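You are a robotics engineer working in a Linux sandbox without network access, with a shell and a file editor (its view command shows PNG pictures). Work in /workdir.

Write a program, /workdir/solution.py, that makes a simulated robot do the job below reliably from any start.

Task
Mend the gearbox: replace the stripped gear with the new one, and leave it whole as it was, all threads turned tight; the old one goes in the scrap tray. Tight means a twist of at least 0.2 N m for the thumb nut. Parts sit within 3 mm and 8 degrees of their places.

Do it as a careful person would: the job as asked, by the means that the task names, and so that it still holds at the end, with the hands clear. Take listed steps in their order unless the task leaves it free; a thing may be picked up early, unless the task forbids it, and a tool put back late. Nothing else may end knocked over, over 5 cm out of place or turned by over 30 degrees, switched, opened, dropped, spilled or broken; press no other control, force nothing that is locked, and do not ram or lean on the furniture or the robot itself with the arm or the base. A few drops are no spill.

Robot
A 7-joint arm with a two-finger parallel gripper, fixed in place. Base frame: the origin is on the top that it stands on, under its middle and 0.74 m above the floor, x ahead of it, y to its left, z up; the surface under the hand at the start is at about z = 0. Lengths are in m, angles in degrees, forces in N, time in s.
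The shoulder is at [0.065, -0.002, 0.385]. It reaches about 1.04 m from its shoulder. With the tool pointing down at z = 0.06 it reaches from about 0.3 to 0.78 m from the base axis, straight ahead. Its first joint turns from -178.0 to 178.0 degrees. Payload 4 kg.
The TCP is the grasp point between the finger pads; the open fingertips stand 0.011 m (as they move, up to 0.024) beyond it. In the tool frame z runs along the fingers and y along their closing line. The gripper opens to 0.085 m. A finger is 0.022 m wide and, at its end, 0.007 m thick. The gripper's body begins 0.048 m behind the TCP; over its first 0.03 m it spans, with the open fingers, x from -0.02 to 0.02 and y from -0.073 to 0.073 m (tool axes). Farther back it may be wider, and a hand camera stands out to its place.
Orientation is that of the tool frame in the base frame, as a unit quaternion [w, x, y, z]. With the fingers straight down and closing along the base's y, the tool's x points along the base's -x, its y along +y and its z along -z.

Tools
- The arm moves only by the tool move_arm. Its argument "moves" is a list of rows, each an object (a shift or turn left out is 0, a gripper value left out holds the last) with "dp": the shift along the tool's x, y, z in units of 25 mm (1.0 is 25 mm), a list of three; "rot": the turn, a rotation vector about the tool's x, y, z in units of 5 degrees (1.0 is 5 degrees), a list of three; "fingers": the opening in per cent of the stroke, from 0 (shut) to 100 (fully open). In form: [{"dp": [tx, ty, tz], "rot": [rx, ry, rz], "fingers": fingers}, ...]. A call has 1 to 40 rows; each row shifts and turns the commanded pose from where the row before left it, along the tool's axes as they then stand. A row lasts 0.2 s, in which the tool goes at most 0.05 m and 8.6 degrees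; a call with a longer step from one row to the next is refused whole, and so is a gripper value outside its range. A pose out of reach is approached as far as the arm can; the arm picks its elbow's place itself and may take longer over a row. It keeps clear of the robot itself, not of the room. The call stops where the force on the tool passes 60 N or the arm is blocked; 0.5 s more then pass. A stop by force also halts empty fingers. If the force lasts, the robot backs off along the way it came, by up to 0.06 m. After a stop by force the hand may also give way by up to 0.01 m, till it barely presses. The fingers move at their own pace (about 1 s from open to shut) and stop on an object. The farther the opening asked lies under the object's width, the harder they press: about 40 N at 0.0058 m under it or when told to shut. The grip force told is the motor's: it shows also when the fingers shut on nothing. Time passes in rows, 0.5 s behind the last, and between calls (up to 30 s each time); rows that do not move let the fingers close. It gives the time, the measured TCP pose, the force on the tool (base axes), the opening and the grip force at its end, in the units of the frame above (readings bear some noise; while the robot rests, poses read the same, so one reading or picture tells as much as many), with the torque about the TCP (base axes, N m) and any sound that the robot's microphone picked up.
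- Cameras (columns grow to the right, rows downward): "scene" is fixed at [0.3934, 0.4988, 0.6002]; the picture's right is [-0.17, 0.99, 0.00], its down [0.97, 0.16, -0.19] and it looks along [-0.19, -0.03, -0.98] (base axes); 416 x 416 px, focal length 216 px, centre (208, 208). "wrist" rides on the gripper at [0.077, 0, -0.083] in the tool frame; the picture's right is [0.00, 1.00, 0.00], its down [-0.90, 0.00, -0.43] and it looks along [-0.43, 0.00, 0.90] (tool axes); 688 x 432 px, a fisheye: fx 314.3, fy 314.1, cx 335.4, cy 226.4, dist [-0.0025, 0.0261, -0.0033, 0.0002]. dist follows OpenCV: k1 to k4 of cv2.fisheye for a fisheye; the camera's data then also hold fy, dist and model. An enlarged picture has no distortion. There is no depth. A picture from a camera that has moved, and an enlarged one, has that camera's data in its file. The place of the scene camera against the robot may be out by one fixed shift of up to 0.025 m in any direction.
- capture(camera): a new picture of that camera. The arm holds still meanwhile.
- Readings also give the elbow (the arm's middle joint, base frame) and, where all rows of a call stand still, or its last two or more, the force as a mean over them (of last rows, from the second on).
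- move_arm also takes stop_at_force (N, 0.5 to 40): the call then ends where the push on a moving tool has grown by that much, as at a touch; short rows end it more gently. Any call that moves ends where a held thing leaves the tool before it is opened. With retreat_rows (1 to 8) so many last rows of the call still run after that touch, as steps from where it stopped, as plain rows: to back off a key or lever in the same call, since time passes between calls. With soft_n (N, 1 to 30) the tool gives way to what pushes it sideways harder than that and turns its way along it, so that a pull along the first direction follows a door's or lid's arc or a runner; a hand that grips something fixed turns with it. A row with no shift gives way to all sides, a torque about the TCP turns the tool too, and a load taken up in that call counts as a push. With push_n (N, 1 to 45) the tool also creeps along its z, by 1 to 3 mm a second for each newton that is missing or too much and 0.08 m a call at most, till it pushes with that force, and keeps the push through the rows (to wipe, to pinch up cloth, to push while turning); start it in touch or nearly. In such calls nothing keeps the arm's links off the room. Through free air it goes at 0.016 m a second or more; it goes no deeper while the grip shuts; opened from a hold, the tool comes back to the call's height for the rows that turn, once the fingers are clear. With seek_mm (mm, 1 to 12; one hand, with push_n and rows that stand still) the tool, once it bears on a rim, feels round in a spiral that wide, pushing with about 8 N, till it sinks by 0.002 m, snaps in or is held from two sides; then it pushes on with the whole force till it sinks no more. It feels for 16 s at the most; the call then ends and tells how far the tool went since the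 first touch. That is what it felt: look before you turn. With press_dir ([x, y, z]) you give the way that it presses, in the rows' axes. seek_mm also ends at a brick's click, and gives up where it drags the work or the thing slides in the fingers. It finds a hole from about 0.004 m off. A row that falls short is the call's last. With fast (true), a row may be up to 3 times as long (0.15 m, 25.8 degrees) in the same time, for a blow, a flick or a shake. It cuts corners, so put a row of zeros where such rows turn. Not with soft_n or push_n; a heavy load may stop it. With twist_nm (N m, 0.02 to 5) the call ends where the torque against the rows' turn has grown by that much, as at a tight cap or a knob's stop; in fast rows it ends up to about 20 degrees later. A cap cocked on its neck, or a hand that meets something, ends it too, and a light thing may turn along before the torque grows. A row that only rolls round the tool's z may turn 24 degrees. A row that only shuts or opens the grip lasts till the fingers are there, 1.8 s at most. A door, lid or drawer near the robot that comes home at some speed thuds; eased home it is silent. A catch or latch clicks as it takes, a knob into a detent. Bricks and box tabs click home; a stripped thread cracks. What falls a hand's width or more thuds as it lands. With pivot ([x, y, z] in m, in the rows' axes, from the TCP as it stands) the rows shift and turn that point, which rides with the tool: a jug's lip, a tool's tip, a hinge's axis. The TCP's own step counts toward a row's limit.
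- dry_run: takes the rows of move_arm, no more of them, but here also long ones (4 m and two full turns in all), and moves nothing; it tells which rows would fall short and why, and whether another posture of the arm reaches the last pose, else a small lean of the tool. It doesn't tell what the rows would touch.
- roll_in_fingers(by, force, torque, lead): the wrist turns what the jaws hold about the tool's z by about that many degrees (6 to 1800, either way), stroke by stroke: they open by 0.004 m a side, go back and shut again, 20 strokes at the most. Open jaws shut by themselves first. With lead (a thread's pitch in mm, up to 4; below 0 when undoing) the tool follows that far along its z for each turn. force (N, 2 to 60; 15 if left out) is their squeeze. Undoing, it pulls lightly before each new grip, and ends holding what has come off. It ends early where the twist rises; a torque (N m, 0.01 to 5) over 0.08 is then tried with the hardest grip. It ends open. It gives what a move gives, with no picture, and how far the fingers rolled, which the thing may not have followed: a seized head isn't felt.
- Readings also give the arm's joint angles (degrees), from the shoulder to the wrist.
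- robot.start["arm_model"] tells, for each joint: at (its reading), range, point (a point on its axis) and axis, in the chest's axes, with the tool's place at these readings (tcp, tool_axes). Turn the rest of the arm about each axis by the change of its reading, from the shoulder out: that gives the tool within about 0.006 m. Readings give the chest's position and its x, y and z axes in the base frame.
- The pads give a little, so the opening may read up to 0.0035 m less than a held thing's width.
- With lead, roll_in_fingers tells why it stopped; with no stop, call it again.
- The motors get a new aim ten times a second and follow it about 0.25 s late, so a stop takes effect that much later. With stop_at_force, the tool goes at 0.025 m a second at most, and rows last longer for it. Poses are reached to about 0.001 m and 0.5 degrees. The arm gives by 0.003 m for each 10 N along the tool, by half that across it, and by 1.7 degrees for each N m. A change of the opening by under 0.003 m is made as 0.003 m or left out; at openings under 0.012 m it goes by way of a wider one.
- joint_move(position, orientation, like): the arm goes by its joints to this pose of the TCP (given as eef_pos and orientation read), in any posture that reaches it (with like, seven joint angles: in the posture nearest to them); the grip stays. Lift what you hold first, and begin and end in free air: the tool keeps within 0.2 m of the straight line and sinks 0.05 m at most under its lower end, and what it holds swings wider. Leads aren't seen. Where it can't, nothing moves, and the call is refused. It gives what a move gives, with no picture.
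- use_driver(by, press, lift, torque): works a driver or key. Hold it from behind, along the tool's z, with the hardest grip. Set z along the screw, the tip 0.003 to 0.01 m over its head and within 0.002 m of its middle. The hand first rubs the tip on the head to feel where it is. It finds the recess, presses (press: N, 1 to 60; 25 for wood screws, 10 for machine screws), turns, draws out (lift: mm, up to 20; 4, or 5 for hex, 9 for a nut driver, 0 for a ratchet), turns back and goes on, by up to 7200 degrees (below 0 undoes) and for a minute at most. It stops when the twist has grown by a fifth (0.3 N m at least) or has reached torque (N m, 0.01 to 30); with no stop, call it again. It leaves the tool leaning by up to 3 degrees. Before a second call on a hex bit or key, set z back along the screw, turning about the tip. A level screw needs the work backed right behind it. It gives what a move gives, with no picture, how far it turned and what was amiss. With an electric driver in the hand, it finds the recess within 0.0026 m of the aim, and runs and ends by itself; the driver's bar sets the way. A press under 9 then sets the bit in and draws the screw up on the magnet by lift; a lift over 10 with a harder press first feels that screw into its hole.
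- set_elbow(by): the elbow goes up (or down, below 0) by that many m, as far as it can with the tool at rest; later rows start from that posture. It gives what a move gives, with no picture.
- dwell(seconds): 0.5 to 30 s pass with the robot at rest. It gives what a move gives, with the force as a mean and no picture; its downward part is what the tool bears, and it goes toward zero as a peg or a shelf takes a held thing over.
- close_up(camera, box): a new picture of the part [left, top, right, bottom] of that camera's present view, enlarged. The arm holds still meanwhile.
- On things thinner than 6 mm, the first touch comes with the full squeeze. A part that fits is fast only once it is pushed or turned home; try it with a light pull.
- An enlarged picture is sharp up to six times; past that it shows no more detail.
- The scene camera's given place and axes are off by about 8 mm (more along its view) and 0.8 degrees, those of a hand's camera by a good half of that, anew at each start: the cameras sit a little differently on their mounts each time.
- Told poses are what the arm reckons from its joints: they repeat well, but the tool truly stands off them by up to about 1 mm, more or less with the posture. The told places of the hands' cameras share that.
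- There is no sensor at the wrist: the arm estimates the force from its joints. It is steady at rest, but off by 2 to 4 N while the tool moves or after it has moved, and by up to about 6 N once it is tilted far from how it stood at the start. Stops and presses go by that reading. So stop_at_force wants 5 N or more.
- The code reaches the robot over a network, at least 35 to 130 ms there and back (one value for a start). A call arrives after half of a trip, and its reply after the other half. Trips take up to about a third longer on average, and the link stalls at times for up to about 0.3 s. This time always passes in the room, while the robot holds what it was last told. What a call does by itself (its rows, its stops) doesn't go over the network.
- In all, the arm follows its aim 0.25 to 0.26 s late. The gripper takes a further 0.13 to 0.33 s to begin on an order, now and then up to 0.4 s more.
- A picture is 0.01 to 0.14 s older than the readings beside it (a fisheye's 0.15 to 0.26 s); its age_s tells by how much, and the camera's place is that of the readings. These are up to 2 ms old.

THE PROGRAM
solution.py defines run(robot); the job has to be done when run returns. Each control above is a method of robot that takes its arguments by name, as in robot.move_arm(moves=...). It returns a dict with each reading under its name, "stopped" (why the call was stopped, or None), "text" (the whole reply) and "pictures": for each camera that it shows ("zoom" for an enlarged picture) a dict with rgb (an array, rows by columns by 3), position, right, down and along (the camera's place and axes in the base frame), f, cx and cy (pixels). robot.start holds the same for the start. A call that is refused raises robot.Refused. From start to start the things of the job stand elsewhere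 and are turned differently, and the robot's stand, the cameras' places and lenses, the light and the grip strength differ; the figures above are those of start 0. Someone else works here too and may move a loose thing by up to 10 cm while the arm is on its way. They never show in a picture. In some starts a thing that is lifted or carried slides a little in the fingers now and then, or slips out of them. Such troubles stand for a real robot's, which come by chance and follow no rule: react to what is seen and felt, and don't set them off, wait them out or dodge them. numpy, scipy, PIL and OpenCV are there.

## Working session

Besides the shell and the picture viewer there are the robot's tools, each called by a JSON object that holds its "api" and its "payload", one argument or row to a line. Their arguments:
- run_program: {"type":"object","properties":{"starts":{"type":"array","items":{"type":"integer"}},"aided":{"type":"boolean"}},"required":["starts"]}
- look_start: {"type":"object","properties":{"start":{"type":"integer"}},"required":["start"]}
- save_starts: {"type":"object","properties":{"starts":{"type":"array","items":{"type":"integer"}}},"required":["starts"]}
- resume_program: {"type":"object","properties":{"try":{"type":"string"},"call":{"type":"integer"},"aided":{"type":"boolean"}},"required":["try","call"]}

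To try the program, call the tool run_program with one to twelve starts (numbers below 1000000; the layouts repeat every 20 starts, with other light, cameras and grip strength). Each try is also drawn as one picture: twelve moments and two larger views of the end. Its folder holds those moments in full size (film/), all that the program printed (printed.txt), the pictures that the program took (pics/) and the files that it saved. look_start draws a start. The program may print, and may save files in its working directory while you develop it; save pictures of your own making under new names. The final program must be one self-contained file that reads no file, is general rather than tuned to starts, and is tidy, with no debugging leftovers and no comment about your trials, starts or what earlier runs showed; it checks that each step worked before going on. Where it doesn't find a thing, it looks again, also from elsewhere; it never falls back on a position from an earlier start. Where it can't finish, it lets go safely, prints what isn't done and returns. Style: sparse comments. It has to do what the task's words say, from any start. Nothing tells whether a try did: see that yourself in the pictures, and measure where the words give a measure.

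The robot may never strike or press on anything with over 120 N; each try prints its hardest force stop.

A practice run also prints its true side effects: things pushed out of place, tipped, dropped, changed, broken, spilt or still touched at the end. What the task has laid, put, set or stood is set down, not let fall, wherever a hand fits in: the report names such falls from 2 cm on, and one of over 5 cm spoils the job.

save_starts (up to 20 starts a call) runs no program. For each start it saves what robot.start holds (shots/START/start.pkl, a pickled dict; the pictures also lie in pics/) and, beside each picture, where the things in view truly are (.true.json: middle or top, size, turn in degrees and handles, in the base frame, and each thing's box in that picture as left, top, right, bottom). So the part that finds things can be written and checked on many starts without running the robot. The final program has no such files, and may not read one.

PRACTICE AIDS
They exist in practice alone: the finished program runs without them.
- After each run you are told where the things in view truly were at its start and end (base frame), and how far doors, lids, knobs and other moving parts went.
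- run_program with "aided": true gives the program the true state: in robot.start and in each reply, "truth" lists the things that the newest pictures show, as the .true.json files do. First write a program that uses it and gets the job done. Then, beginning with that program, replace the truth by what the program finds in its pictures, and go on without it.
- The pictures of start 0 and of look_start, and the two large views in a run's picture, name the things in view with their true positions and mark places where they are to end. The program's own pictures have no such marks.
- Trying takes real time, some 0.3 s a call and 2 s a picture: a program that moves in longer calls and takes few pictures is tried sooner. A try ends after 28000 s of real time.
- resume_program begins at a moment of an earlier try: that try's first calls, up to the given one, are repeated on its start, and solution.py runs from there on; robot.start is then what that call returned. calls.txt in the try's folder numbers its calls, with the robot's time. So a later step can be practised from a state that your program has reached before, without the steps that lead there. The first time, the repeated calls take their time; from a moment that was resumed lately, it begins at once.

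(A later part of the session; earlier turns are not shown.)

```bash
cd /workdir; cat dev/h.py; cat dev/x1.py; cat dev/mk.sh; wc -l dev/p*.py
```

```text
# ---- dev harness
import pickle, traceback, time, sys
np.set_printoptions(precision=1, suppress=True, linewidth=200)
LOG = open('log.txt', 'w')
def log(*a):
    LOG.write(' '.join(str(x) for x in a) + '\n'); LOG.flush()
_print = print
def print(*a):
    log('PRINT', *a); _print(*a)
TN = {'bridge': 'bearing bridge', 'gearbox': 'bearing bridge', 'scrap tray': 'scrap'}
class Proxy:
    def __init__(s, r): s.r = r; s.start = r.start; s.Refused = r.Refused; s.o = r.start; s.n = 0; s.k = 0
    def __getattr__(s, name):
        def call(**kw):
            s.n += 1
            who = '<'.join(f.name for f in traceback.extract_stack()[-2::-1] if f.name not in ('send', 'go', 'call', 'run', 'work', 'persist', '<module>', '_run'))[:44]
            try: o = getattr(s.r, name)(**kw)
            except s.Refused as e: log(s.n, name, 'REFUSED', e); raise
            s.o = o
            if name in ('capture', 'close_up'):
                s.pic = list(o['pictures'].values())[0]
                if name == 'capture': s.save('wide')
            else:
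                opt = {k: v for k, v in kw.items() if k != 'moves'}
                ex = [l for l in o['text'].split('\n') if l.split(':')[0] not in KNOWN and not (o['stopped'] and l.startswith('stopped'))]
                log(s.n, f"{o['t']:.0f}", name if name != 'move_arm' else '', who, opt or '', 'p', np.array(o['eef_pos']) * 1000, 'F', o['ft_force'], 'Mz', o['moment'][2], 'gap', round(o['opening'] * 1000, 1), 'q', np.array(o['joint angles']).astype(int), (o['stopped'] or '')[:70], ex or '')
            return o
        return call
    def save(s, tag, **more):
        s.k += 1; a = s.job.arm; b = s.job.bench.box
        w, x, y, z = s.o['orientation']
        pickle.dump(dict(pic=s.pic, p=np.array(s.o['eef_pos']) * 1000, R=Rotation.from_quat([x, y, z, w]).as_matrix(), gap=s.o['opening'] * 1000, fix=a.fix, truth=s.o.get('truth'), box=b and (b.p, b.R), **more), open('%03d_%s.pkl' % (s.k, tag), 'wb'))
    def true(s, thing, p):
        T = [t for t in s.o.get('truth') or [] if t['name'] == TN.get(thing.name, thing.name)]
        if not T: return None, None
        t = min(T, key=lambda t: norm(np.array(t.get('centre', t.get('top'))) * 1000 - p))
        return np.array(t.get('centre', t.get('top'))) * 1000, t
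KNOWN = ['t', 'eef_pos', 'orientation', 'ft_force', 'mean force', 'moment', 'opening', 'gripper_force', 'joint angles', 'elbow', "joints allow a turn about the tool's z of", 'chest position', 'chest axes']
_recognise, _calibrate, _run = recognise, calibrate, run
def recognise(view, thing, guesses, reach, grain, sigma):
    t0 = time.process_time(); pose, share = _recognise(view, thing, guesses, reach, grain, sigma)
    who = sys._getframe(1).f_code.co_name
    if who != 'calibrate': PX.save(who + '_' + thing.name.replace(' ', '')[:8], name=thing.name, guesses=[(g.p, g.R) for g in guesses], args=(reach, grain, sigma), pose=(pose.p, pose.R), share=share)
    c, t = PX.true(thing, pose(thing.middle))
    log('  SEE', PX.k, who, thing.name, 'share %.2f' % share, pose.p, 'tilt %.0f' % tilt_of(pose.R), 'dguess', pose.p - guesses[0].p, *(() if c is None else ('ERR', pose(thing.middle) - c, 'tilt', t.get('tilt'), 'yaw', t.get('yaw'))), '%.1fs' % (time.process_time() - t0))
    return pose, share
def calibrate(views, box, nut):
    fix, box = _calibrate(views, box, nut); log('CAL', np.round(fix, 2).tolist(), box.p, '%.2f' % heading(box.R[:, 0])); return fix, box
_init = Job.__init__
def _i(self, robot): robot.job = self; _init(self, robot)
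Job.__init__ = _i
def run(robot):
    global PX
    PX = Proxy(robot)
    try: _run(PX)
    except Exception: log(traceback.format_exc()); _print('EXCEPTION', traceback.format_exc()[-300:])
def _work(self):
    b = self.bench; b.find_gearbox(); b.survey()
    log('BOX', b.box.p, heading(b.box.R[:, 0]), 'new', b.box.local(b.new.pose.p), 'tray', b.box.local(b.tray.pose.p))
    g = b.box(floor_grid(np.zeros(3), 400))[::-1]; cv2.imwrite('room.png', np.clip(b.room(g) * 4, 0, 255).astype(np.uint8))
    self.todo = []
Job.work = _work
#!/bin/bash
# mk.sh [extra files]: build solution.py from the parts
cd /workdir/dev; cat p0_head.py p1_shapes.py p2_vision.py p3_arm.py p4_bench.py p5_job.py "$@" > ../solution.py; python3 -m py_compile ../solution.py && wc -l ../solution.py
   88 dev/p0_head.py
  157 dev/p1_shapes.py
  236 dev/p2_vision.py
  123 dev/p3_arm.py
  196 dev/p4_bench.py
  354 dev/p5_job.py
 1154 total
```

```bash
cd /workdir; cat dev/p0_head.py dev/p1_shapes.py dev/p2_vision.py
```

```text
"""Replaces the stripped gear of the gearbox. Lengths are in mm, angles in degrees."""
from contextlib import suppress
from dataclasses import dataclass, replace

import cv2
import numpy as np
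from scipy import ndimage
from scipy.optimize import least_squares
from scipy.spatial.transform import Rotation

UP = np.array([0.0, 0.0, 1.0])
FLAT = np.array([1.0, 1.0, 0.0])
SIDE = np.array([0.0, 1.0, 0.0])
norm = np.linalg.norm


class Trouble(Exception):
    """A step did not work."""


class Dropped(Trouble):
    """The part is not in the fingers."""


class Stuck(Trouble):
    """The part does not follow the fingers."""


def wrap(angle):
    return (angle + 180.0) % 360.0 - 180.0


def turn(axis, angle=1.0):
    return Rotation.from_rotvec(np.radians(angle) * np.asarray(axis, float)).as_matrix()


def rotvec(R):
    return np.degrees(Rotation.from_matrix(R).as_rotvec())


def heading(v):
    return np.degrees(np.arctan2(v[1], v[0]))


def toward(yaw):
    return turn(UP, yaw)[:, 0]


def tilt_of(R):
    return np.degrees(np.arccos(np.clip(R[2, 2], -1, 1)))


def trued(R, axis, within_angle):
    """R, turned to have its z along the axis if it nearly has."""
    off = np.degrees(np.cross(R[:, 2], axis))
    return turn(off) @ R if R[:, 2] @ axis > np.cos(np.radians(within_angle)) else R


def hand(yaw, lean=0.0):
    """Tool axes with the camera toward yaw and the fingers leaning that way from straight down."""
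    return turn(UP, yaw) @ np.diag([1.0, -1.0, -1.0]) @ turn(SIDE, lean)


@dataclass
class Pose:
    p: np.ndarray
    R: np.ndarray

    def __call__(self, points):
        return np.asarray(points, float) @ self.R.T + self.p

    def local(self, points):
        return (np.asarray(points, float) - self.p) @ self.R

    def __matmul__(self, other):
        return Pose(self(other.p), self.R @ other.R)

    def inverse(self):
        return Pose(-self.p @ self.R, self.R.T)

    def shifted(self, by):
        return Pose(self.p + by, self.R)


def standing(p, yaw=0.0):
    return Pose(np.asarray(p, float), turn(UP, yaw))


# ---------------------------------------------------------------- shapes

@dataclass
class Round:
    r: float
    z0: float
    z1: float
    teeth: float = 0.0
    x: float = 0.0
    hollow: bool = False

    def inside(self, P, margin=0.0):
        near = (P[..., 0] - self.x) ** 2 + P[..., 1] ** 2 < (self.r - self.teeth / 2 + margin) ** 2
        return near & (P[..., 2] > self.z0 - margin) & (P[..., 2] < self.z1 + margin)

    def edges(self, eye, pitch):
        for z in (self.z0, self.z1):
            for r in {self.r, self.r - self.teeth} if z == self.z1 else {self.r}:
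                a = np.linspace(0, 2 * np.pi, max(12, int(6.3 * r / pitch)), endpoint=False)
                c, s = np.cos(a), np.sin(a)
                yield np.c_[self.x + r * c, r * s, z + 0 * a], np.c_[-s, c, 0 * a], 3.1 if self.teeth else 1.0
        d = np.hypot(eye[0] - self.x, eye[1])
        if not self.hollow and d > 1.5 * self.r:
            for side in (-1, 1):
                a = np.arctan2(eye[1], eye[0] - self.x) + side * np.arccos(self.r / d)
                foot = np.array([self.x + self.r * np.cos(a), self.r * np.sin(a), self.z0])
                yield line(foot, foot + UP * (self.z1 - self.z0), pitch)

    def skin(self):
        a = np.linspace(0, 2 * np.pi, 24, endpoint=False)
        return np.vstack([np.c_[self.x + self.r * np.cos(a), self.r * np.sin(a), z + 0 * a]
                          for z in (self.z0, self.z1)])


@dataclass
class Block:
    lo: tuple
    hi: tuple
    hollow: bool = False

    def inside(self, P, margin=0.0):
        return ((P > np.subtract(self.lo, margin)) & (P < np.add(self.hi, margin))).all(-1)

    def edges(self, eye, pitch):
        corners = self.skin()
        for i in range(8):
            for bit in (1, 2, 4):
                if not i & bit:
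                    yield line(corners[i], corners[i | bit], 2 * pitch)

    def skin(self):
        return np.array([[(self.hi if i >> k & 1 else self.lo)[k] for k in range(3)] for i in range(8)], float)


def line(a, b, pitch):
    n = int(norm(b - a) / pitch)
    s = (np.arange(n)[:, None] + 0.5) / max(n, 1)
    return a + s * (b - a), np.tile((b - a) / norm(b - a), (n, 1)), 1.0


def within(solids, P, margin=0.0):
    hit = np.zeros(P.shape[:-1], bool)
    for solid in solids:
        if not solid.hollow:
            hit |= solid.inside(P, margin)
    return hit


def hidden(solids, P, eye, steps, margin):
    ray = eye - P
    ray /= norm(ray, axis=1, keepdims=True)
    return within(solids, P[:, None] + steps[:, None] * ray[:, None], margin).any(1)


def fingertip(gap):
    """How far the fingertips stand beyond the TCP at this opening."""
    return np.sqrt(57.0 ** 2 - (gap / 2 - 6.0) ** 2) - 33.0


def finger_blocks(gap):
    h, tip = gap / 2, fingertip(gap)
    spans = [(11, h, h + 7.5, tip - 38, tip), (14, h + 6, h + 17, tip - 38, tip - 10),
             (20, h + 1, h + 26, tip - 75, tip - 32), (22, 0, 73, -90, -46)]
    return [Block((-x, min(s * y0, s * y1), z0), (x, max(s * y0, s * y1), z1))
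            for x, y0, y1, z0, z1 in spans for s in (-1, 1)]


def hand_points(gap):
    """Points on the outside of the fingers, the gripper's body, its camera and the wrist."""
    blocks = finger_blocks(gap) + [Block((-38, -42, -145), (38, 42, -80)), Block((38, -25, -115), (98, 25, -68)),
                                   Block((-44, -44, -350), (44, 44, -145))]
    points = []
    for block in blocks:
        spans = [np.linspace(a, b, int((b - a) / 6) + 2) for a, b in zip(block.lo, block.hi)]
        grid = np.stack(np.meshgrid(*spans), -1).reshape(-1, 3)
        points.append(grid[~block.inside(grid, -0.1)])
    return np.vstack(points)


def bore(height, r=3.27, x=0.0):
    return Round(r, 0, height, x=x, hollow=True)


def lifted(solids, x, z):
    return [replace(s, x=s.x + x, z0=s.z0 + z, z1=s.z1 + z) if isinstance(s, Round)
            else Block(tuple(np.add(s.lo, (x, 0, z))), tuple(np.add(s.hi, (x, 0, z)))) for s in solids]


@dataclass(eq=False)
class Thing:
    name: str
    solids: list
    colour: str
    blot: tuple  # seen from above: half length, half width, radius
    seat: tuple = (0, 0)  # x and z of its foot in the gearbox
    grip: float = 0.0  # height of the TCP over its foot
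    width: float = 0.0
    rests: tuple = (0,)  # tilts at which it can lie
    pose: Pose = None

    def __post_init__(self):
        self.skin = np.vstack([s.skin() for s in self.solids])
        self.middle = (self.skin.min(0) + self.skin.max(0)) / 2
        self.radius = norm(self.skin - self.middle, axis=1).max()
        self.round = not self.blot[0]
        self.steady = 30.0  # the tilt from which it still drops back on its foot
        if self.round:
            solid = [s for s in self.solids if not s.hollow]
            centre = np.average([s.z0 + s.z1 for s in solid], weights=[s.r ** 2 * (s.z1 - s.z0) for s in solid]) / 2
            self.steady = np.degrees(np.arctan(solid[0].r / centre)) - 4

    def depth(self, R):
        """How far its lowest point lies under its origin when turned by R."""
        return -(self.skin @ R[2]).min()

    def resting(self, at, R):
        """The pose with its middle over the point, and its lowest point at that height."""
        return Pose(at - (R @ self.middle) * FLAT + UP * self.depth(R), R)


PITCH, STUD_X, STUD_TOP, SHAFT_TOP, THREAD_TOP = 1.0, 86.0, 101.0, 90.0, 95.0
GEAR = [Round(26, 0, 7, 2), Round(13.5, 7, 23, 2), Round(8, 23, 50), bore(50)]
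BLACK = [Round(28.5, 0, 7, 2), Round(13.5, 7, 23, 2), Round(8, 23, 41), bore(41)]
BLUE = [Round(28.5, 0, 7, 2), Round(11, 7, 18), bore(18)]
DISC = [Round(26, 0, 2), Round(9, 2, 14), bore(14), Round(20.2, 2, 2, hollow=True)]
NUT = [Round(8, 0, 8), Round(13.15, 8, 17), bore(17)]
BRIDGE = [Block((-100, -14, 0), (100, 14, 4)), Block((-50, -14, 4), (50, -11.8, 15)),
          Block((-50, 11.8, 4), (50, 14, 15))] + [bore(4, 3.4, x) for x in (-STUD_X, -40, 0, 40, STUD_X)]
TRAY = [Block((-65, -55, 0), (65, -52, 28)), Block((-65, 52, 0), (65, 55, 28)),
        Block((-65, -52, 0), (-62, 52, 28)), Block((62, -52, 0), (65, 52, 28))]
PLATE = Block((-104, -48, 30), (104, 48, 33))
FRAME = [Block((-104, -48, 0), (104, 48, 33)), Block((-125, -12, 0), (125, 12, 6))] + [
    Round(r, 33, top, x=x) for x, r, top in ((-STUD_X, 6, STUD_TOP), (-40, 3, SHAFT_TOP), (0, 3, SHAFT_TOP),
                                             (40, 3, SHAFT_TOP), (STUD_X, 6, STUD_TOP))]
CLOSED = lifted(BRIDGE, 0, 85) + lifted(NUT, STUD_X, 89) + lifted(NUT, -STUD_X, 89) + [PLATE]


# ---------------------------------------------------------------- pictures

class View:
    """A picture with its camera; fix is the camera's shift and turn against its told place."""

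    def __init__(self, picture, fix, tool=None, gap=85.0):
        self.rgb = np.asarray(picture["rgb"])
        self.log = np.log(self.rgb.astype(np.float32) + 25)
        self.f = np.array([picture["f"], picture.get("fy", picture["f"])])
        self.centre = np.array([picture["cx"], picture["cy"]])
        self.dist = picture.get("dist") if picture.get("model") == "fisheye" else None
        axes = Rotation.from_matrix(np.array([picture[k] for k in ("right", "down", "along")]).T).as_matrix()
        self.told = Pose(1000 * np.asarray(picture["position"]), axes)
        self.tool, self.blocks = tool, finger_blocks(gap)
        self.set_fix(fix)

    def set_fix(self, fix):
        self.camera = self.told @ Pose(np.asarray(fix[:3]), turn(fix[3:]))

    def pixel(self, P):
        c = self.camera.local(P)
        if self.dist is None:
            return c[..., :2] / np.maximum(c[..., 2:], 1.0) * self.f + self.centre - 0.5
        r = norm(c[..., :2], axis=-1, keepdims=True) + 1e-9
        t = np.arctan2(r, c[..., 2:])
        t = t * np.polyval([*self.dist[::-1], 1.0], t * t)
        return c[..., :2] / r * t * self.f + self.centre - 0.5

    def on_level(self, uv, z):
        m = (np.asarray(uv, float) + 0.5 - self.centre) / self.f
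        if self.dist is not None:
            t = r = norm(m) + 1e-9
            for _ in range(8):
                t = r / np.polyval([*self.dist[::-1], 1.0], t * t)
            m = m / r * np.tan(min(t, 1.5))
        ray = self.camera.R @ [m[0], m[1], 1.0]
        return self.camera.p + ray * (z - self.camera.p[2]) / min(ray[2], -1e-3)

    def scale(self, P):
        """Pixels per mm at the point P."""
        return norm(self.pixel(P + self.camera.R[:, 0]) - self.pixel(P))

    def shows(self, P, border=3):
        uv = self.pixel(P)
        seen = ((uv > border) & (uv < np.array(self.rgb.shape[1::-1]) - border)).all(-1)
        if self.dist is not None:
            seen &= norm(uv - self.centre, axis=-1) < 0.47 * self.rgb.shape[1]
        if self.tool is not None:
            eye, Q = self.tool.local(self.camera.p), self.tool.local(P)
            ray = (Q - eye) / norm(Q - eye, axis=-1, keepdims=True)
            far = norm(Q - eye, axis=-1)
            for block in self.blocks:
                with np.errstate(divide="ignore", invalid="ignore"):
                    a, b = (np.subtract(block.lo, 0.4) - eye) / ray, (np.add(block.hi, 0.4) - eye) / ray
                enter, leave = np.minimum(a, b).max(-1), np.maximum(a, b).min(-1)
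                seen &= ~((enter < leave) & (enter < far) & (leave > 0))
        return seen

    def sample(self, image, uv):
        uv = uv.astype(np.float32)
        return cv2.remap(image, uv[..., 0], uv[..., 1], cv2.INTER_LINEAR, borderMode=cv2.BORDER_REPLICATE)


def outline(view, solids, pose, pitch):
    """The edge points of the solids that this view shows: points, tangents and lengths to average over."""
    eye = pose.local(view.camera.p)
    pieces = [piece for solid in solids for piece in solid.edges(eye, pitch)]
    P, T = np.vstack([p for p, _, _ in pieces]), np.vstack([t for _, t, _ in pieces])
    span = np.concatenate([np.full(len(p), s) for p, _, s in pieces])
    keep = view.shows(pose(P))
    P, T, span = P[keep], T[keep], span[keep]
    keep = ~hidden(solids, P, eye, np.r_[0.4:6:0.5, 6:70:1.2], -0.05)
    return P[keep], T[keep], span[keep]


def in_picture(view, pose, P, T):
    uv = view.pixel(pose(P))
    along = (view.pixel(pose(P + 0.1 * T)) - uv) * 10
    across = along[:, ::-1] * [-1, 1] / (norm(along, axis=1, keepdims=True) + 1e-9)
    return uv, along, across


def saturate(contrast):
    return contrast ** 2 / (contrast ** 2 + 0.12 ** 2)


class Sweep:
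    """Slides outlines over a picture, by up to reach, to where they meet the most edges."""

    def __init__(self, view, point, reach, grain):
        self.view, self.pitch = view, 2.5 * grain
        scale = view.scale(point)
        self.k = min(1.0, 1 / (0.7 * grain * scale))
        self.n = int(reach * scale * self.k) + 1
        small = cv2.resize(view.log, None, fx=self.k, fy=self.k, interpolation=cv2.INTER_AREA)
        small = cv2.GaussianBlur(small, (0, 0), 1.2)
        gx, gy = (cv2.Sobel(small, cv2.CV_32F, *d) * 0.45 for d in ((1, 0), (0, 1)))
        slopes = [norm(gx * np.cos(a) + gy * np.sin(a), axis=2) for a in np.arange(12) * np.pi / 12]
        self.maps = [np.pad(saturate(s) * s ** 2 / (s ** 2 + slopes[i - 6] ** 2 + 1e-6), self.n + 1)
                     for i, s in enumerate(slopes)]

    def __call__(self, thing, pose):
        view, size = self.view, 2 * self.n + 1
        P, T, _ = outline(view, thing.solids, pose, self.pitch)
        if len(P) < 10:
            return -1e9, pose
        uv, _, across = in_picture(view, pose, P, T)
        bins = np.round(np.arctan2(across[:, 1], across[:, 0]) * 12 / np.pi).astype(int) % 12
        total = np.zeros((size, size), np.float32)
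        for (u, v), b in zip(np.round((uv + 0.5) * self.k + 0.5).astype(int), bins):
            total += self.maps[b][v:v + size, u:u + size]
        shift = (np.array(np.unravel_index(total.argmax(), total.shape))[::-1] - self.n) / self.k
        middle = pose(thing.middle)
        moved = view.on_level(view.pixel(middle) + shift, middle[2]) - middle
        return (total.max() - 0.3 * len(P)) / np.sqrt(len(P)), pose.shifted(moved)


def nearest_edges(view, solids, pose, reach):
    P, T, span = outline(view, solids, pose, 1.2)
    if len(P) < 10:
        return P, np.zeros((len(P), 2)), np.zeros((len(P), 2)), np.zeros(len(P))
    uv, along, across = in_picture(view, pose, P, T)
    scale = view.scale(pose.p)
    step = max(0.6, reach * scale / 6)
    offsets = np.arange(-8, 9) * step
    grid = (uv[:, None, None] + offsets[:, None, None] * across[:, None, None]
            + (np.linspace(-0.42, 0.42, 6) * span[:, None])[:, None, :, None] * along[:, None, None])
    blurred = cv2.GaussianBlur(view.log, (0, 0), max(0.8, step))
    profile = view.sample(blurred, grid.reshape(len(P), -1, 2)).reshape(len(P), 17, 6, 3).mean(2)
    slope = norm(profile[:, 2:] - profile[:, :-2], axis=2) * 1.5
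    peak = (slope[:, 1:-1] >= slope[:, :-2]) & (slope[:, 1:-1] >= slope[:, 2:])
    strength = peak * saturate(slope[:, 1:-1]) * np.exp(-(offsets[2:-2] / (reach * scale + 0.5)) ** 2)
    rows, best = np.arange(len(P)), (strength * slope[:, 1:-1] ** 0.3).argmax(1)
    a, b, c = (slope[rows, best + i] for i in range(3))
    found = offsets[best + 2] + step * np.clip(0.5 * (a - c) / np.minimum(a - 2 * b + c, -1e-6), -0.5, 0.5)
    return P, uv + found[:, None] * across, across / scale, strength[rows, best]


def refine(views, solids, place, sigma, reaches=(1.5, 1.0, 0.7, 0.5, 0.35, 0.35), start=0.0):
    """Fits the parameters of place(x) to the edges. Returns x, the share of the edges that match, and a score."""
    sigma = np.asarray(sigma, float)
    x = np.zeros(len(sigma)) + start
    for reach in reaches:
        pose = place(x)
        matches = [nearest_edges(view, solids, pose, reach) for view in views]
        strength = np.concatenate([m[3] for m in matches])

        def misses(y):
            at = place(y)
            return np.concatenate([((view.pixel(at(P)) - uv) * across).sum(1)
                                   for view, (P, uv, across, _) in zip(views, matches)])

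        for _ in range(3):
            miss = misses(x)
            J = np.stack([(misses(x + 0.01 * e) - miss) / 0.01 for e in np.eye(len(x))], 1)
            w = strength / (1 + (miss / (0.4 * reach)) ** 2) / 0.4 ** 2
            x = x - np.linalg.solve(J.T * w @ J + np.diag(sigma ** -2), J.T @ (w * miss) + x / sigma ** 2)
    agree = strength * np.exp(-(misses(x) / 0.3) ** 2)
    return x, agree.sum() / max(len(agree), 30), (agree - 0.15).sum() / np.sqrt(max(len(agree), 30))




def recognise(view, thing, guesses, reach, grain, sigma):
    """The best pose of the thing near one of the guesses, and the share of its edges that match."""
    sweep = Sweep(view, guesses[0](thing.middle), reach, grain)
    ranked = sorted((sweep(thing, guess) for guess in guesses), key=lambda found: -found[0])
    best = (-np.inf, 0.0, guesses[0])
    for _, pose in ranked[:4]:
        def place(x, pose=pose):
            R = pose.R @ turn(x[3:])
            return Pose(pose(thing.middle) + x[:3] - R @ thing.middle, R)

        reaches = grain * np.array([2.2, 1.6, 1.2, 0.9, 0.7, 0.5, 0.4, 0.4])
        x, share, score = refine([view], thing.solids, place, sigma, np.maximum(reaches, 0.35))
        best = max(best, (score, share, place(x)), key=lambda found: found[0])
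    return best[2], best[1]


CELL = 2.5


def floor_grid(centre, half=550):
    steps = np.arange(-half, half, CELL)
    x, y = np.meshgrid(steps, steps)
    return centre + np.stack([x, y, 0 * x], -1)


def tint(log, colour):
    r, g, b = np.moveaxis(log, -1, 0)
    chroma = log.max(-1) - log.min(-1)
    shade = {"red": r - 2 * g + b, "yellow": g - b - np.abs(r - g) / 2, "blue": b - r,
             "light": g - np.maximum(chroma - 0.25, 0), "dark": -g - chroma}[colour]
    return np.clip(2 * shade, 0 if colour in ("red", "yellow", "blue") else -0.6, 1)


def blots(view, thing, z):
    """Places at this height where the picture has a patch of the thing's colour and size, with score and yaw."""
    grid = floor_grid(view.camera.p * FLAT + UP * z)
    seen = view.shows(grid)
    log = view.sample(view.log, view.pixel(grid))
    shade = tint(log - np.median(log[seen], 0), thing.colour) * seen
    half_length, half_width, radius = thing.blot
    patch = floor_grid(np.zeros(3), CELL * (int((half_length + half_width + radius + 16) / CELL) + 1))
    yaws = [0] if thing.round else range(0, 180, 5)
    scores = []
    for yaw in yaws:
        out = norm(np.maximum(np.abs(patch @ turn(UP, yaw)) - [half_length, half_width, 0], 0), axis=-1) - radius
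        core, rim = out <= 0, (out > 5) & (out < 16)
        scores.append(cv2.filter2D(shade, -1, core / core.sum() - rim / rim.sum()))
    score = np.max(scores, 0)
    peaks = (score == ndimage.maximum_filter(score, 15)) & (score > 0.17) & seen
    return [(score[i, j], grid[i, j], yaws[np.argmax([s[i, j] for s in scores])]) for i, j in np.argwhere(peaks)]


def plain_top(views, centre):
    """For a grid round the centre, how far each point lies from anything that isn't bare bench."""
    grid = floor_grid(centre * FLAT)
    plain = np.zeros(grid.shape[:2], bool)
    for view in views:
        soft = cv2.GaussianBlur(view.log, (0, 0), 0.9)
        slope = np.sqrt(sum(cv2.Sobel(soft, cv2.CV_32F, *d) ** 2 for d in ((1, 0), (0, 1))).mean(2)) / 4
        smooth = view.shows(grid) & (view.sample(slope, view.pixel(grid)) < 0.09)
        areas, _ = ndimage.label(ndimage.binary_erosion(smooth, iterations=4))
        near = areas[(norm(grid - centre * FLAT, axis=-1) < 170) & (areas > 0)]
        if len(near):
            plain |= ndimage.binary_dilation(areas == np.bincount(near).argmax(), iterations=4)
    room = ndimage.distance_transform_edt(plain) * CELL

    def room_at(P):
        cells = np.moveaxis((P - grid[0, 0])[..., 1::-1] / CELL, -1, 0)
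        return ndimage.map_coordinates(room, cells, order=1)

    return room_at
```

```bash
cd /workdir; cat dev/p3_arm.py dev/p4_bench.py
```

```text
# ---------------------------------------------------------------- arm

def yaw_of(tool):
    return heading(tool.R[:, 1]) + 90


def fingers(gap):
    return {"fingers": min(100.0, gap / 0.85)}


def roll_rows(angle):
    """Rows that roll a downward tool counter-clockwise, seen from above."""
    n = int(abs(angle) / 23.5) + 1
    return [{"rot": [0, 0, -angle / n / 5]}] * n


class Arm:
    def __init__(self, robot):
        self.robot = robot
        self.fix = np.zeros(6)
        self.holding = 0.0
        self.read(robot.start)
        model = robot.start["arm_model"]
        joints = 1000 * (np.array(model["point"] + [model["tcp"]]) + robot.start["chest position"])
        self.shoulder = joints[0] * FLAT + joints[1] * UP
        self.upper, self.fore, self.last = norm(np.diff(joints[1::2], axis=0), axis=1)
        self.lens = View(robot.start["pictures"]["wrist"], self.fix, self.pose)

    def read(self, reply):
        w, x, y, z = reply["orientation"]
        self.pose = self.aim = Pose(1000 * np.array(reply["eef_pos"]), Rotation.from_quat([x, y, z, w]).as_matrix())
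        self.gap = 1000 * reply["opening"]
        self.joints = reply["joint angles"]
        self.force = np.array(reply["ft_force"])
        self.stopped = reply["stopped"] or ""
        if self.holding and ("left the tool" in self.stopped or self.gap < self.holding - 4):
            self.holding = 0.0
            raise Dropped("it slipped out of the fingers")

    def azimuth(self, p):
        return heading(p - self.shoulder)

    def distance(self, p):
        return norm((p - self.shoulder) * FLAT)

    def roll(self):
        return self.joints[6] + wrap(yaw_of(self.pose) - self.azimuth(self.pose.p) - self.joints[6])

    def at_ease(self, tool):
        """Whether the arm, elbow up, takes this pose well away from its limits and from a straight wrist."""
        wrist = tool([0, 0, -self.last]) - self.shoulder
        d = norm(wrist)
        if not 290 < d < self.upper + self.fore - 20:
            return False
        slope = np.arcsin(wrist[2] / d) - np.arccos((d * d + self.fore ** 2 - self.upper ** 2) / (2 * d * self.fore))
        forearm = (toward(heading(wrist)) * np.cos(slope) + UP * np.sin(slope)) @ tool.R
        return 25 < np.degrees(np.arccos(forearm[2])) < 105 and abs(heading(forearm)) < 150

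    def send(self, rows, **options):
        for i in range(0, len(rows), 40):
            self.read(self.robot.move_arm(moves=rows[i:i + 40], **options))
            if self.stopped:
                break

    def rows(self, goal, step):
        start = self.aim
        swing = wrap(self.azimuth(goal.p) - self.azimuth(start.p))
        spin = wrap(yaw_of(goal) - self.azimuth(goal.p)) - self.roll() + swing
        rest = rotvec((turn(UP, spin) @ start.R).T @ goal.R)
        n = int(max(norm(goal.p - start.p) / step, (abs(spin) + norm(rest)) / 8)) + 1
        poses = [Pose(start.p + s * (goal.p - start.p), turn(UP, s * spin) @ start.R @ turn(rest, s))
                 for s in np.linspace(0, 1, n + 1)]
        return [{"dp": (a.local(b.p) / 25).tolist(), "rot": (rotvec(a.R.T @ b.R) / 5).tolist()}
                for a, b in zip(poses, poses[1:])]

    def go(self, goal, step=40, gap=None, rest=0, touch=None):
        """Goes straight to the goal. With touch, ends at that force and tells whether it did."""
        rows = self.rows(goal, step) + [{}] * rest
        if gap is not None:
            rows[0].update(fingers(gap))
        self.send(rows, **({"stop_at_force": touch} if touch else {}))
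        if self.stopped and touch:
            return True
        if self.stopped or norm(self.pose.p - goal.p) > 8:
            raise Trouble(f"the arm didn't get there: {self.stopped or 'out of reach'}")
        if norm(self.pose.p - goal.p) < 2:
            self.aim = Pose(goal.p + 0.4 * (self.pose.p - goal.p), goal.R @ turn(rotvec(goal.R.T @ self.pose.R), 0.4))
        return False

    def rise(self, z, **options):
        return z > self.pose.p[2] + 2 and self.go(self.aim.shifted(UP * (z - self.aim.p[2])), **options)

    def travel(self, goal, height, step=40, gap=None):
        """Goes to the goal by way of this height of the TCP."""
        if norm((goal.p - self.pose.p) * FLAT) > 10 or norm(rotvec(goal.R.T @ self.pose.R)) > 10:
            self.rise(height, step=step)
            if goal.p[2] < height - 2:
                self.go(goal.shifted(UP * (height - goal.p[2])), step, gap)
        self.go(goal, step, gap, rest=2)

    def grip(self, gap):
        aim, self.holding = self.aim, 0.0
        self.send([fingers(gap)])
        if not self.stopped:
            self.aim = aim

    def raise_elbow(self):
        if abs(self.joints[2]) > 15:
            self.read(self.robot.set_elbow(by=0.3))

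    def picture(self):
        return View(self.robot.capture(camera="wrist")["pictures"]["wrist"], self.fix, self.pose, self.gap)

    def zoom(self, point, radius):
        self.lens.set_fix(self.fix)
        point = self.lens.tool(self.pose.local(point))
        size = np.array(self.lens.rgb.shape[1::-1])
        half = int(np.clip(self.lens.scale(point) * radius, 45, size.min() // 2))
        u, v = np.clip(self.lens.pixel(point), half, size - half).astype(int).tolist()
        reply = self.robot.close_up(camera="wrist", box=[u - half, v - half, u + half, v + half])
        return View(reply["pictures"]["zoom"], self.fix, self.pose, self.gap)


# ---------------------------------------------------------------- bench

MATCH = 0.27
SURVEY_HEIGHT = 370.0


class Bench:
    """What is known of the things on the bench, and the looking that keeps it so."""

    def __init__(self, arm):
        self.arm = arm
        self.gearbox = Thing("gearbox", CLOSED, "red", (70, 13, 0))
        self.tray = Thing("scrap tray", TRAY, "red", (62, 52, 0))
        self.old = Thing("stripped gear", GEAR, "yellow", (0, 0, 23), (-40, 34), 59, 16, (0, 113, 180))
        self.new = Thing("new gear", GEAR, "light", (0, 0, 23), (-40, 34), 59, 16, (0, 113, 180))
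        self.black = Thing("black gear", BLACK, "dark", (0, 0, 25), (0, 43), 52, 16, (0, 121, 180))
        self.blue = Thing("blue gear", BLUE, "blue", (0, 0, 25), (40, 52), 33.5, 22, (0, 90, 180))
        self.disc = Thing("encoder disc", DISC, "light", (0, 0, 24), (40, 70), 29, 18, (0, 180))
        self.bridge = Thing("bridge", BRIDGE, "red", (98, 13, 0), (0, 85), 27, 28)
        self.nuts = [Thing("thumb nut", NUT, "yellow", (0, 0, 11), (x, 89), 27.5, 26.8, (0, 57, 90, 180))
                     for x in (-STUD_X, STUD_X)]
        self.fitted = self.nuts + [self.bridge, self.disc, self.blue, self.black, self.old]
        self.things = self.fitted + [self.new, self.tray]
        self.box = self.room = self.yaw = None
        self.taken = []

    def seat(self, part):
        return self.box @ standing([part.seat[0], 0, part.seat[1]])

    def others(self, thing):
        return [t for t in self.things if t is not thing and t.pose is not None]

    def first_views(self):
        arm = self.arm
        arm.rise(SURVEY_HEIGHT)
        azimuth = arm.azimuth(arm.pose.p)
        for r, yaw, lean in ((340, 0, 10), (340, 50, 15), (340, -50, 15), (420, 0, 28), (340, 90, 20), (340, -90, 20)):
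            yield Pose(arm.shoulder * FLAT + toward(azimuth) * r + UP * SURVEY_HEIGHT, hand(azimuth + yaw, lean))

    def views(self, centre, near=None):
        """Tool poses that overlook the bench round the centre; the first suits the point near best."""
        azimuth, r = self.arm.azimuth(centre), max(self.arm.distance(centre), 420)
        over = standing(self.arm.shoulder * FLAT + toward(azimuth) * r + UP * SURVEY_HEIGHT, azimuth)
        leans = (22, 0) if near is not None and over.local(near)[0] > 60 else (0, 22)
        return [Pose(over([0, y, 0]), hand(azimuth + yaw, lean)) for y, yaw, lean in
                ((0, 0, leans[0]), (0, 0, leans[1]), (120, -40, 15), (-120, 40, 15), (120, 60, 0), (-120, -60, 0))]

    def overlook(self, pose):
        self.arm.travel(pose, 200, gap=85)
        self.arm.raise_elbow()
        return self.arm.picture()

    def guesses(self, thing, view, point, yaw):
        """The poses that the thing may have if it shows at this point of the view."""
        if thing is self.gearbox:
            return [standing(point * FLAT, yaw + turned) for turned in (0, -2.5, 2.5, -5, 5)]
        levels = [0]
        if thing is not self.tray and PLATE.inside(self.box.local(view.on_level(view.pixel(point), 45)), 25):
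            levels += [33, 60, 88]
        if thing.round:
            turns = [turn(UP, a) @ turn(SIDE, tilt) for tilt in thing.rests
                     for a in (range(0, 360, 15) if tilt % 180 else [0])]
        else:
            turns = [turn(UP, yaw + turned) for turned in (0, -2.5, 2.5, -5, 5)]
        poses = []
        for z in levels:
            for R in turns:
                seen = view.on_level(view.pixel(point), z + min(thing.middle[2], 12))
                poses.append(thing.resting(seen * FLAT + UP * z, R))
        return poses

    def spot(self, thing, view, near):
        """Looks for the thing in this view, enlarging the likely places one by one."""
        found = blots(view, thing, 92 if thing is self.gearbox else 10)
        found.sort(key=lambda blot: norm((blot[1] - near) * FLAT) / 500 - blot[0])
        for _, point, yaw in found[:6]:
            if any(t.round and norm(t.pose.p - point) < 18 for t in self.others(thing)):
                continue
            close = self.arm.zoom(point, thing.radius + 25)
            tilt = 6 if thing.round else 1
            pose, share = recognise(close, thing, self.guesses(thing, view, point, yaw), 20, 1.0,
                                    [8, 8, 8, tilt, tilt, 3])
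            if share > MATCH and not any(t.solids is thing.solids and norm(t.pose.p - pose.p) < 15
                                         for t in self.others(thing)):
                thing.pose = pose
                return True
        return False

    def search(self, thing, near, views=None):
        thing.pose = None
        for pose in views or self.views(self.box.p, near):
            if self.spot(thing, self.overlook(pose), near):
                return
        raise Trouble(f"the {thing.name} is not to be seen")

    def confirm(self, thing, reach=12, *in_the_way):
        """Looks closely where the thing should be, from where the hand is, and mends its pose."""
        pose = thing.pose
        close = self.arm.zoom(pose(thing.middle), thing.radius + reach + 3)
        close.blocks += in_the_way
        guesses = [pose] if thing.round else [Pose(pose.p, turn(UP, a) @ pose.R) for a in (0, -2, 2, -4, 4)]
        pose, share = recognise(close, thing, guesses, reach, 0.8, [5, 5, 3, 5, 5, 3])
        thing.pose = Pose(pose.p, trued(pose.R, UP, 4)) if share > MATCH else None
        return share > MATCH

    def find_gearbox(self):
        arm, gearbox = self.arm, self.gearbox
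        self.search(gearbox, arm.pose.p, self.first_views())
        self.search(gearbox, gearbox.pose.p, self.views(gearbox.pose.p))
        centre, azimuth = gearbox.pose.p * FLAT, arm.azimuth(gearbox.pose.p)
        self.yaw = azimuth + wrap(2 * (heading(gearbox.pose.R[:, 0]) - azimuth)) / 2
        views = []
        for yaw, z in ((0, 200), (-100, 190), (100, 190), (0, 170)):
            arm.go(Pose(centre + UP * z, hand(self.yaw + yaw)), rest=2)
            views.insert(0, arm.zoom(centre + UP * 95, 130))
        arm.fix, box = calibrate(views, standing(centre, self.yaw), self.nuts[0])
        wheel = np.array([[-40 + 21 * np.cos(a), 21 * np.sin(a) * side, 41] for a in np.linspace(1, 2.1, 8)
                          for side in (-1, 1)])
        ends = [box, box @ standing(np.zeros(3), 180)]
        self.box = max(ends, key=lambda end: sum(
            (view.sample(view.log, view.pixel(end(wheel))[None]) @ [1, 0, -1]).sum() for view in views))
        for part in self.fitted:
            part.pose = self.seat(part)

    def survey(self):
        views = []
        for pose in self.views(self.box.p):
            views.append(self.overlook(pose))
            missing = [t for t in (self.new, self.tray) if t.pose is None and not self.spot(t, views[-1], self.box.p)]
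            if len(views) > 1 and not missing:
                self.room = plain_top(views, self.box.p)
                return
        raise Trouble(f"the {missing[0].name} is not to be seen")

    def clear(self, tool, gap, part, margin):
        """Whether the hand comes straight down to this pose without meeting anything but the part."""
        P = tool(hand_points(gap))
        P = P[P[:, 2] < 115]
        if len(P) and P[:, 2].min() < 0.5:
            return False
        P = np.vstack([P + UP * z for z in (0, 15, 35)])
        bodies = [(FRAME, self.box)] + [(t.solids, t.pose) for t in self.others(part)]
        return not any(within(solids, pose.local(P), margin).any() for solids, pose in bodies)

    def places(self, part, near):
        """Free places for the part on the bench, the handiest first."""
        spots = self.box(floor_grid(np.zeros(3), 300)[::4, ::4].reshape(-1, 3))
        row = [0] if part.round else np.linspace(-85, 85, 7)
        P = spots[:, None] + np.outer(row, self.box.R[:, 0])
        need = part.blot[1] + part.blot[2] + 24
        free = (self.room(P) > need).all(1) & ~FRAME[0].inside(self.box.local(P), need + 8).any(1)
        for thing in self.others(part):
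            half_length, half_width, radius = thing.blot
            frame = standing(thing.pose(thing.middle) * FLAT, heading(thing.pose.R[:, 0]))
            out = norm(np.maximum(np.abs(frame.local(P)) - [half_length, half_width, 0], 0), axis=-1)
            free &= (out > radius + max(need, 40)).all(1)
        for place in self.taken:
            free &= (norm(P - place, axis=-1) > need + 30).all(1)
        r = norm((spots - self.arm.shoulder) * FLAT, axis=1)
        cost = norm((spots - near) * FLAT, axis=1) + 250 * (self.box.local(spots)[:, 1] > 0) + np.maximum(380 - r, 0)
        free &= (r > 310) & (r < 680)
        return spots[free][np.argsort(cost[free])]


def calibrate(views, box, nut):
    """The camera's true place on the hand and the gearbox's pose, from views all round it."""
    marks = []
    for view in views:
        for x in (-STUD_X, STUD_X):
            guess = box @ standing([x, 0, nut.seat[1]])
            if view.shows(guess(nut.middle)[None], 25)[0]:
                pose, share = recognise(view, nut, [guess], 18, 0.6, [5, 5, 8, 1, 1, 1])
                if share > MATCH:
                    marks.append((view, [x, 0, nut.seat[1] + 17], view.pixel(pose([0, 0, 17]))))
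    if len(marks) < len(views) + 1:
        raise Trouble("the gearbox's nuts are not clear to see")

    def place(x):
        slips = np.r_[0, 0, 0, x[9:]].reshape(-1, 3)
        for view, slip in zip(views, slips):
            view.set_fix(x[:6] + np.r_[slip, 0, 0, 0])
        return box @ standing([x[6], x[7], 0], x[8])

    def misses(x):
        pose = place(x)
        miss = [(view.pixel(pose(P)) - uv) / view.scale(pose(P)) for view, P, uv in marks]
        return np.r_[np.ravel(miss) / 0.3, x / sigma]

    sigma = np.r_[5, 5, 6, 0.5, 0.5, 0.5, 20, 20, 10, [0.4] * 3 * (len(views) - 1)]
    rough = least_squares(misses, np.zeros(len(sigma)), loss="soft_l1").x
    x, share, _ = refine(views, CLOSED, place, sigma, start=rough)
    if share < MATCH:
        raise Trouble("the gearbox doesn't look as it should")
    return x[:6], place(x)
```

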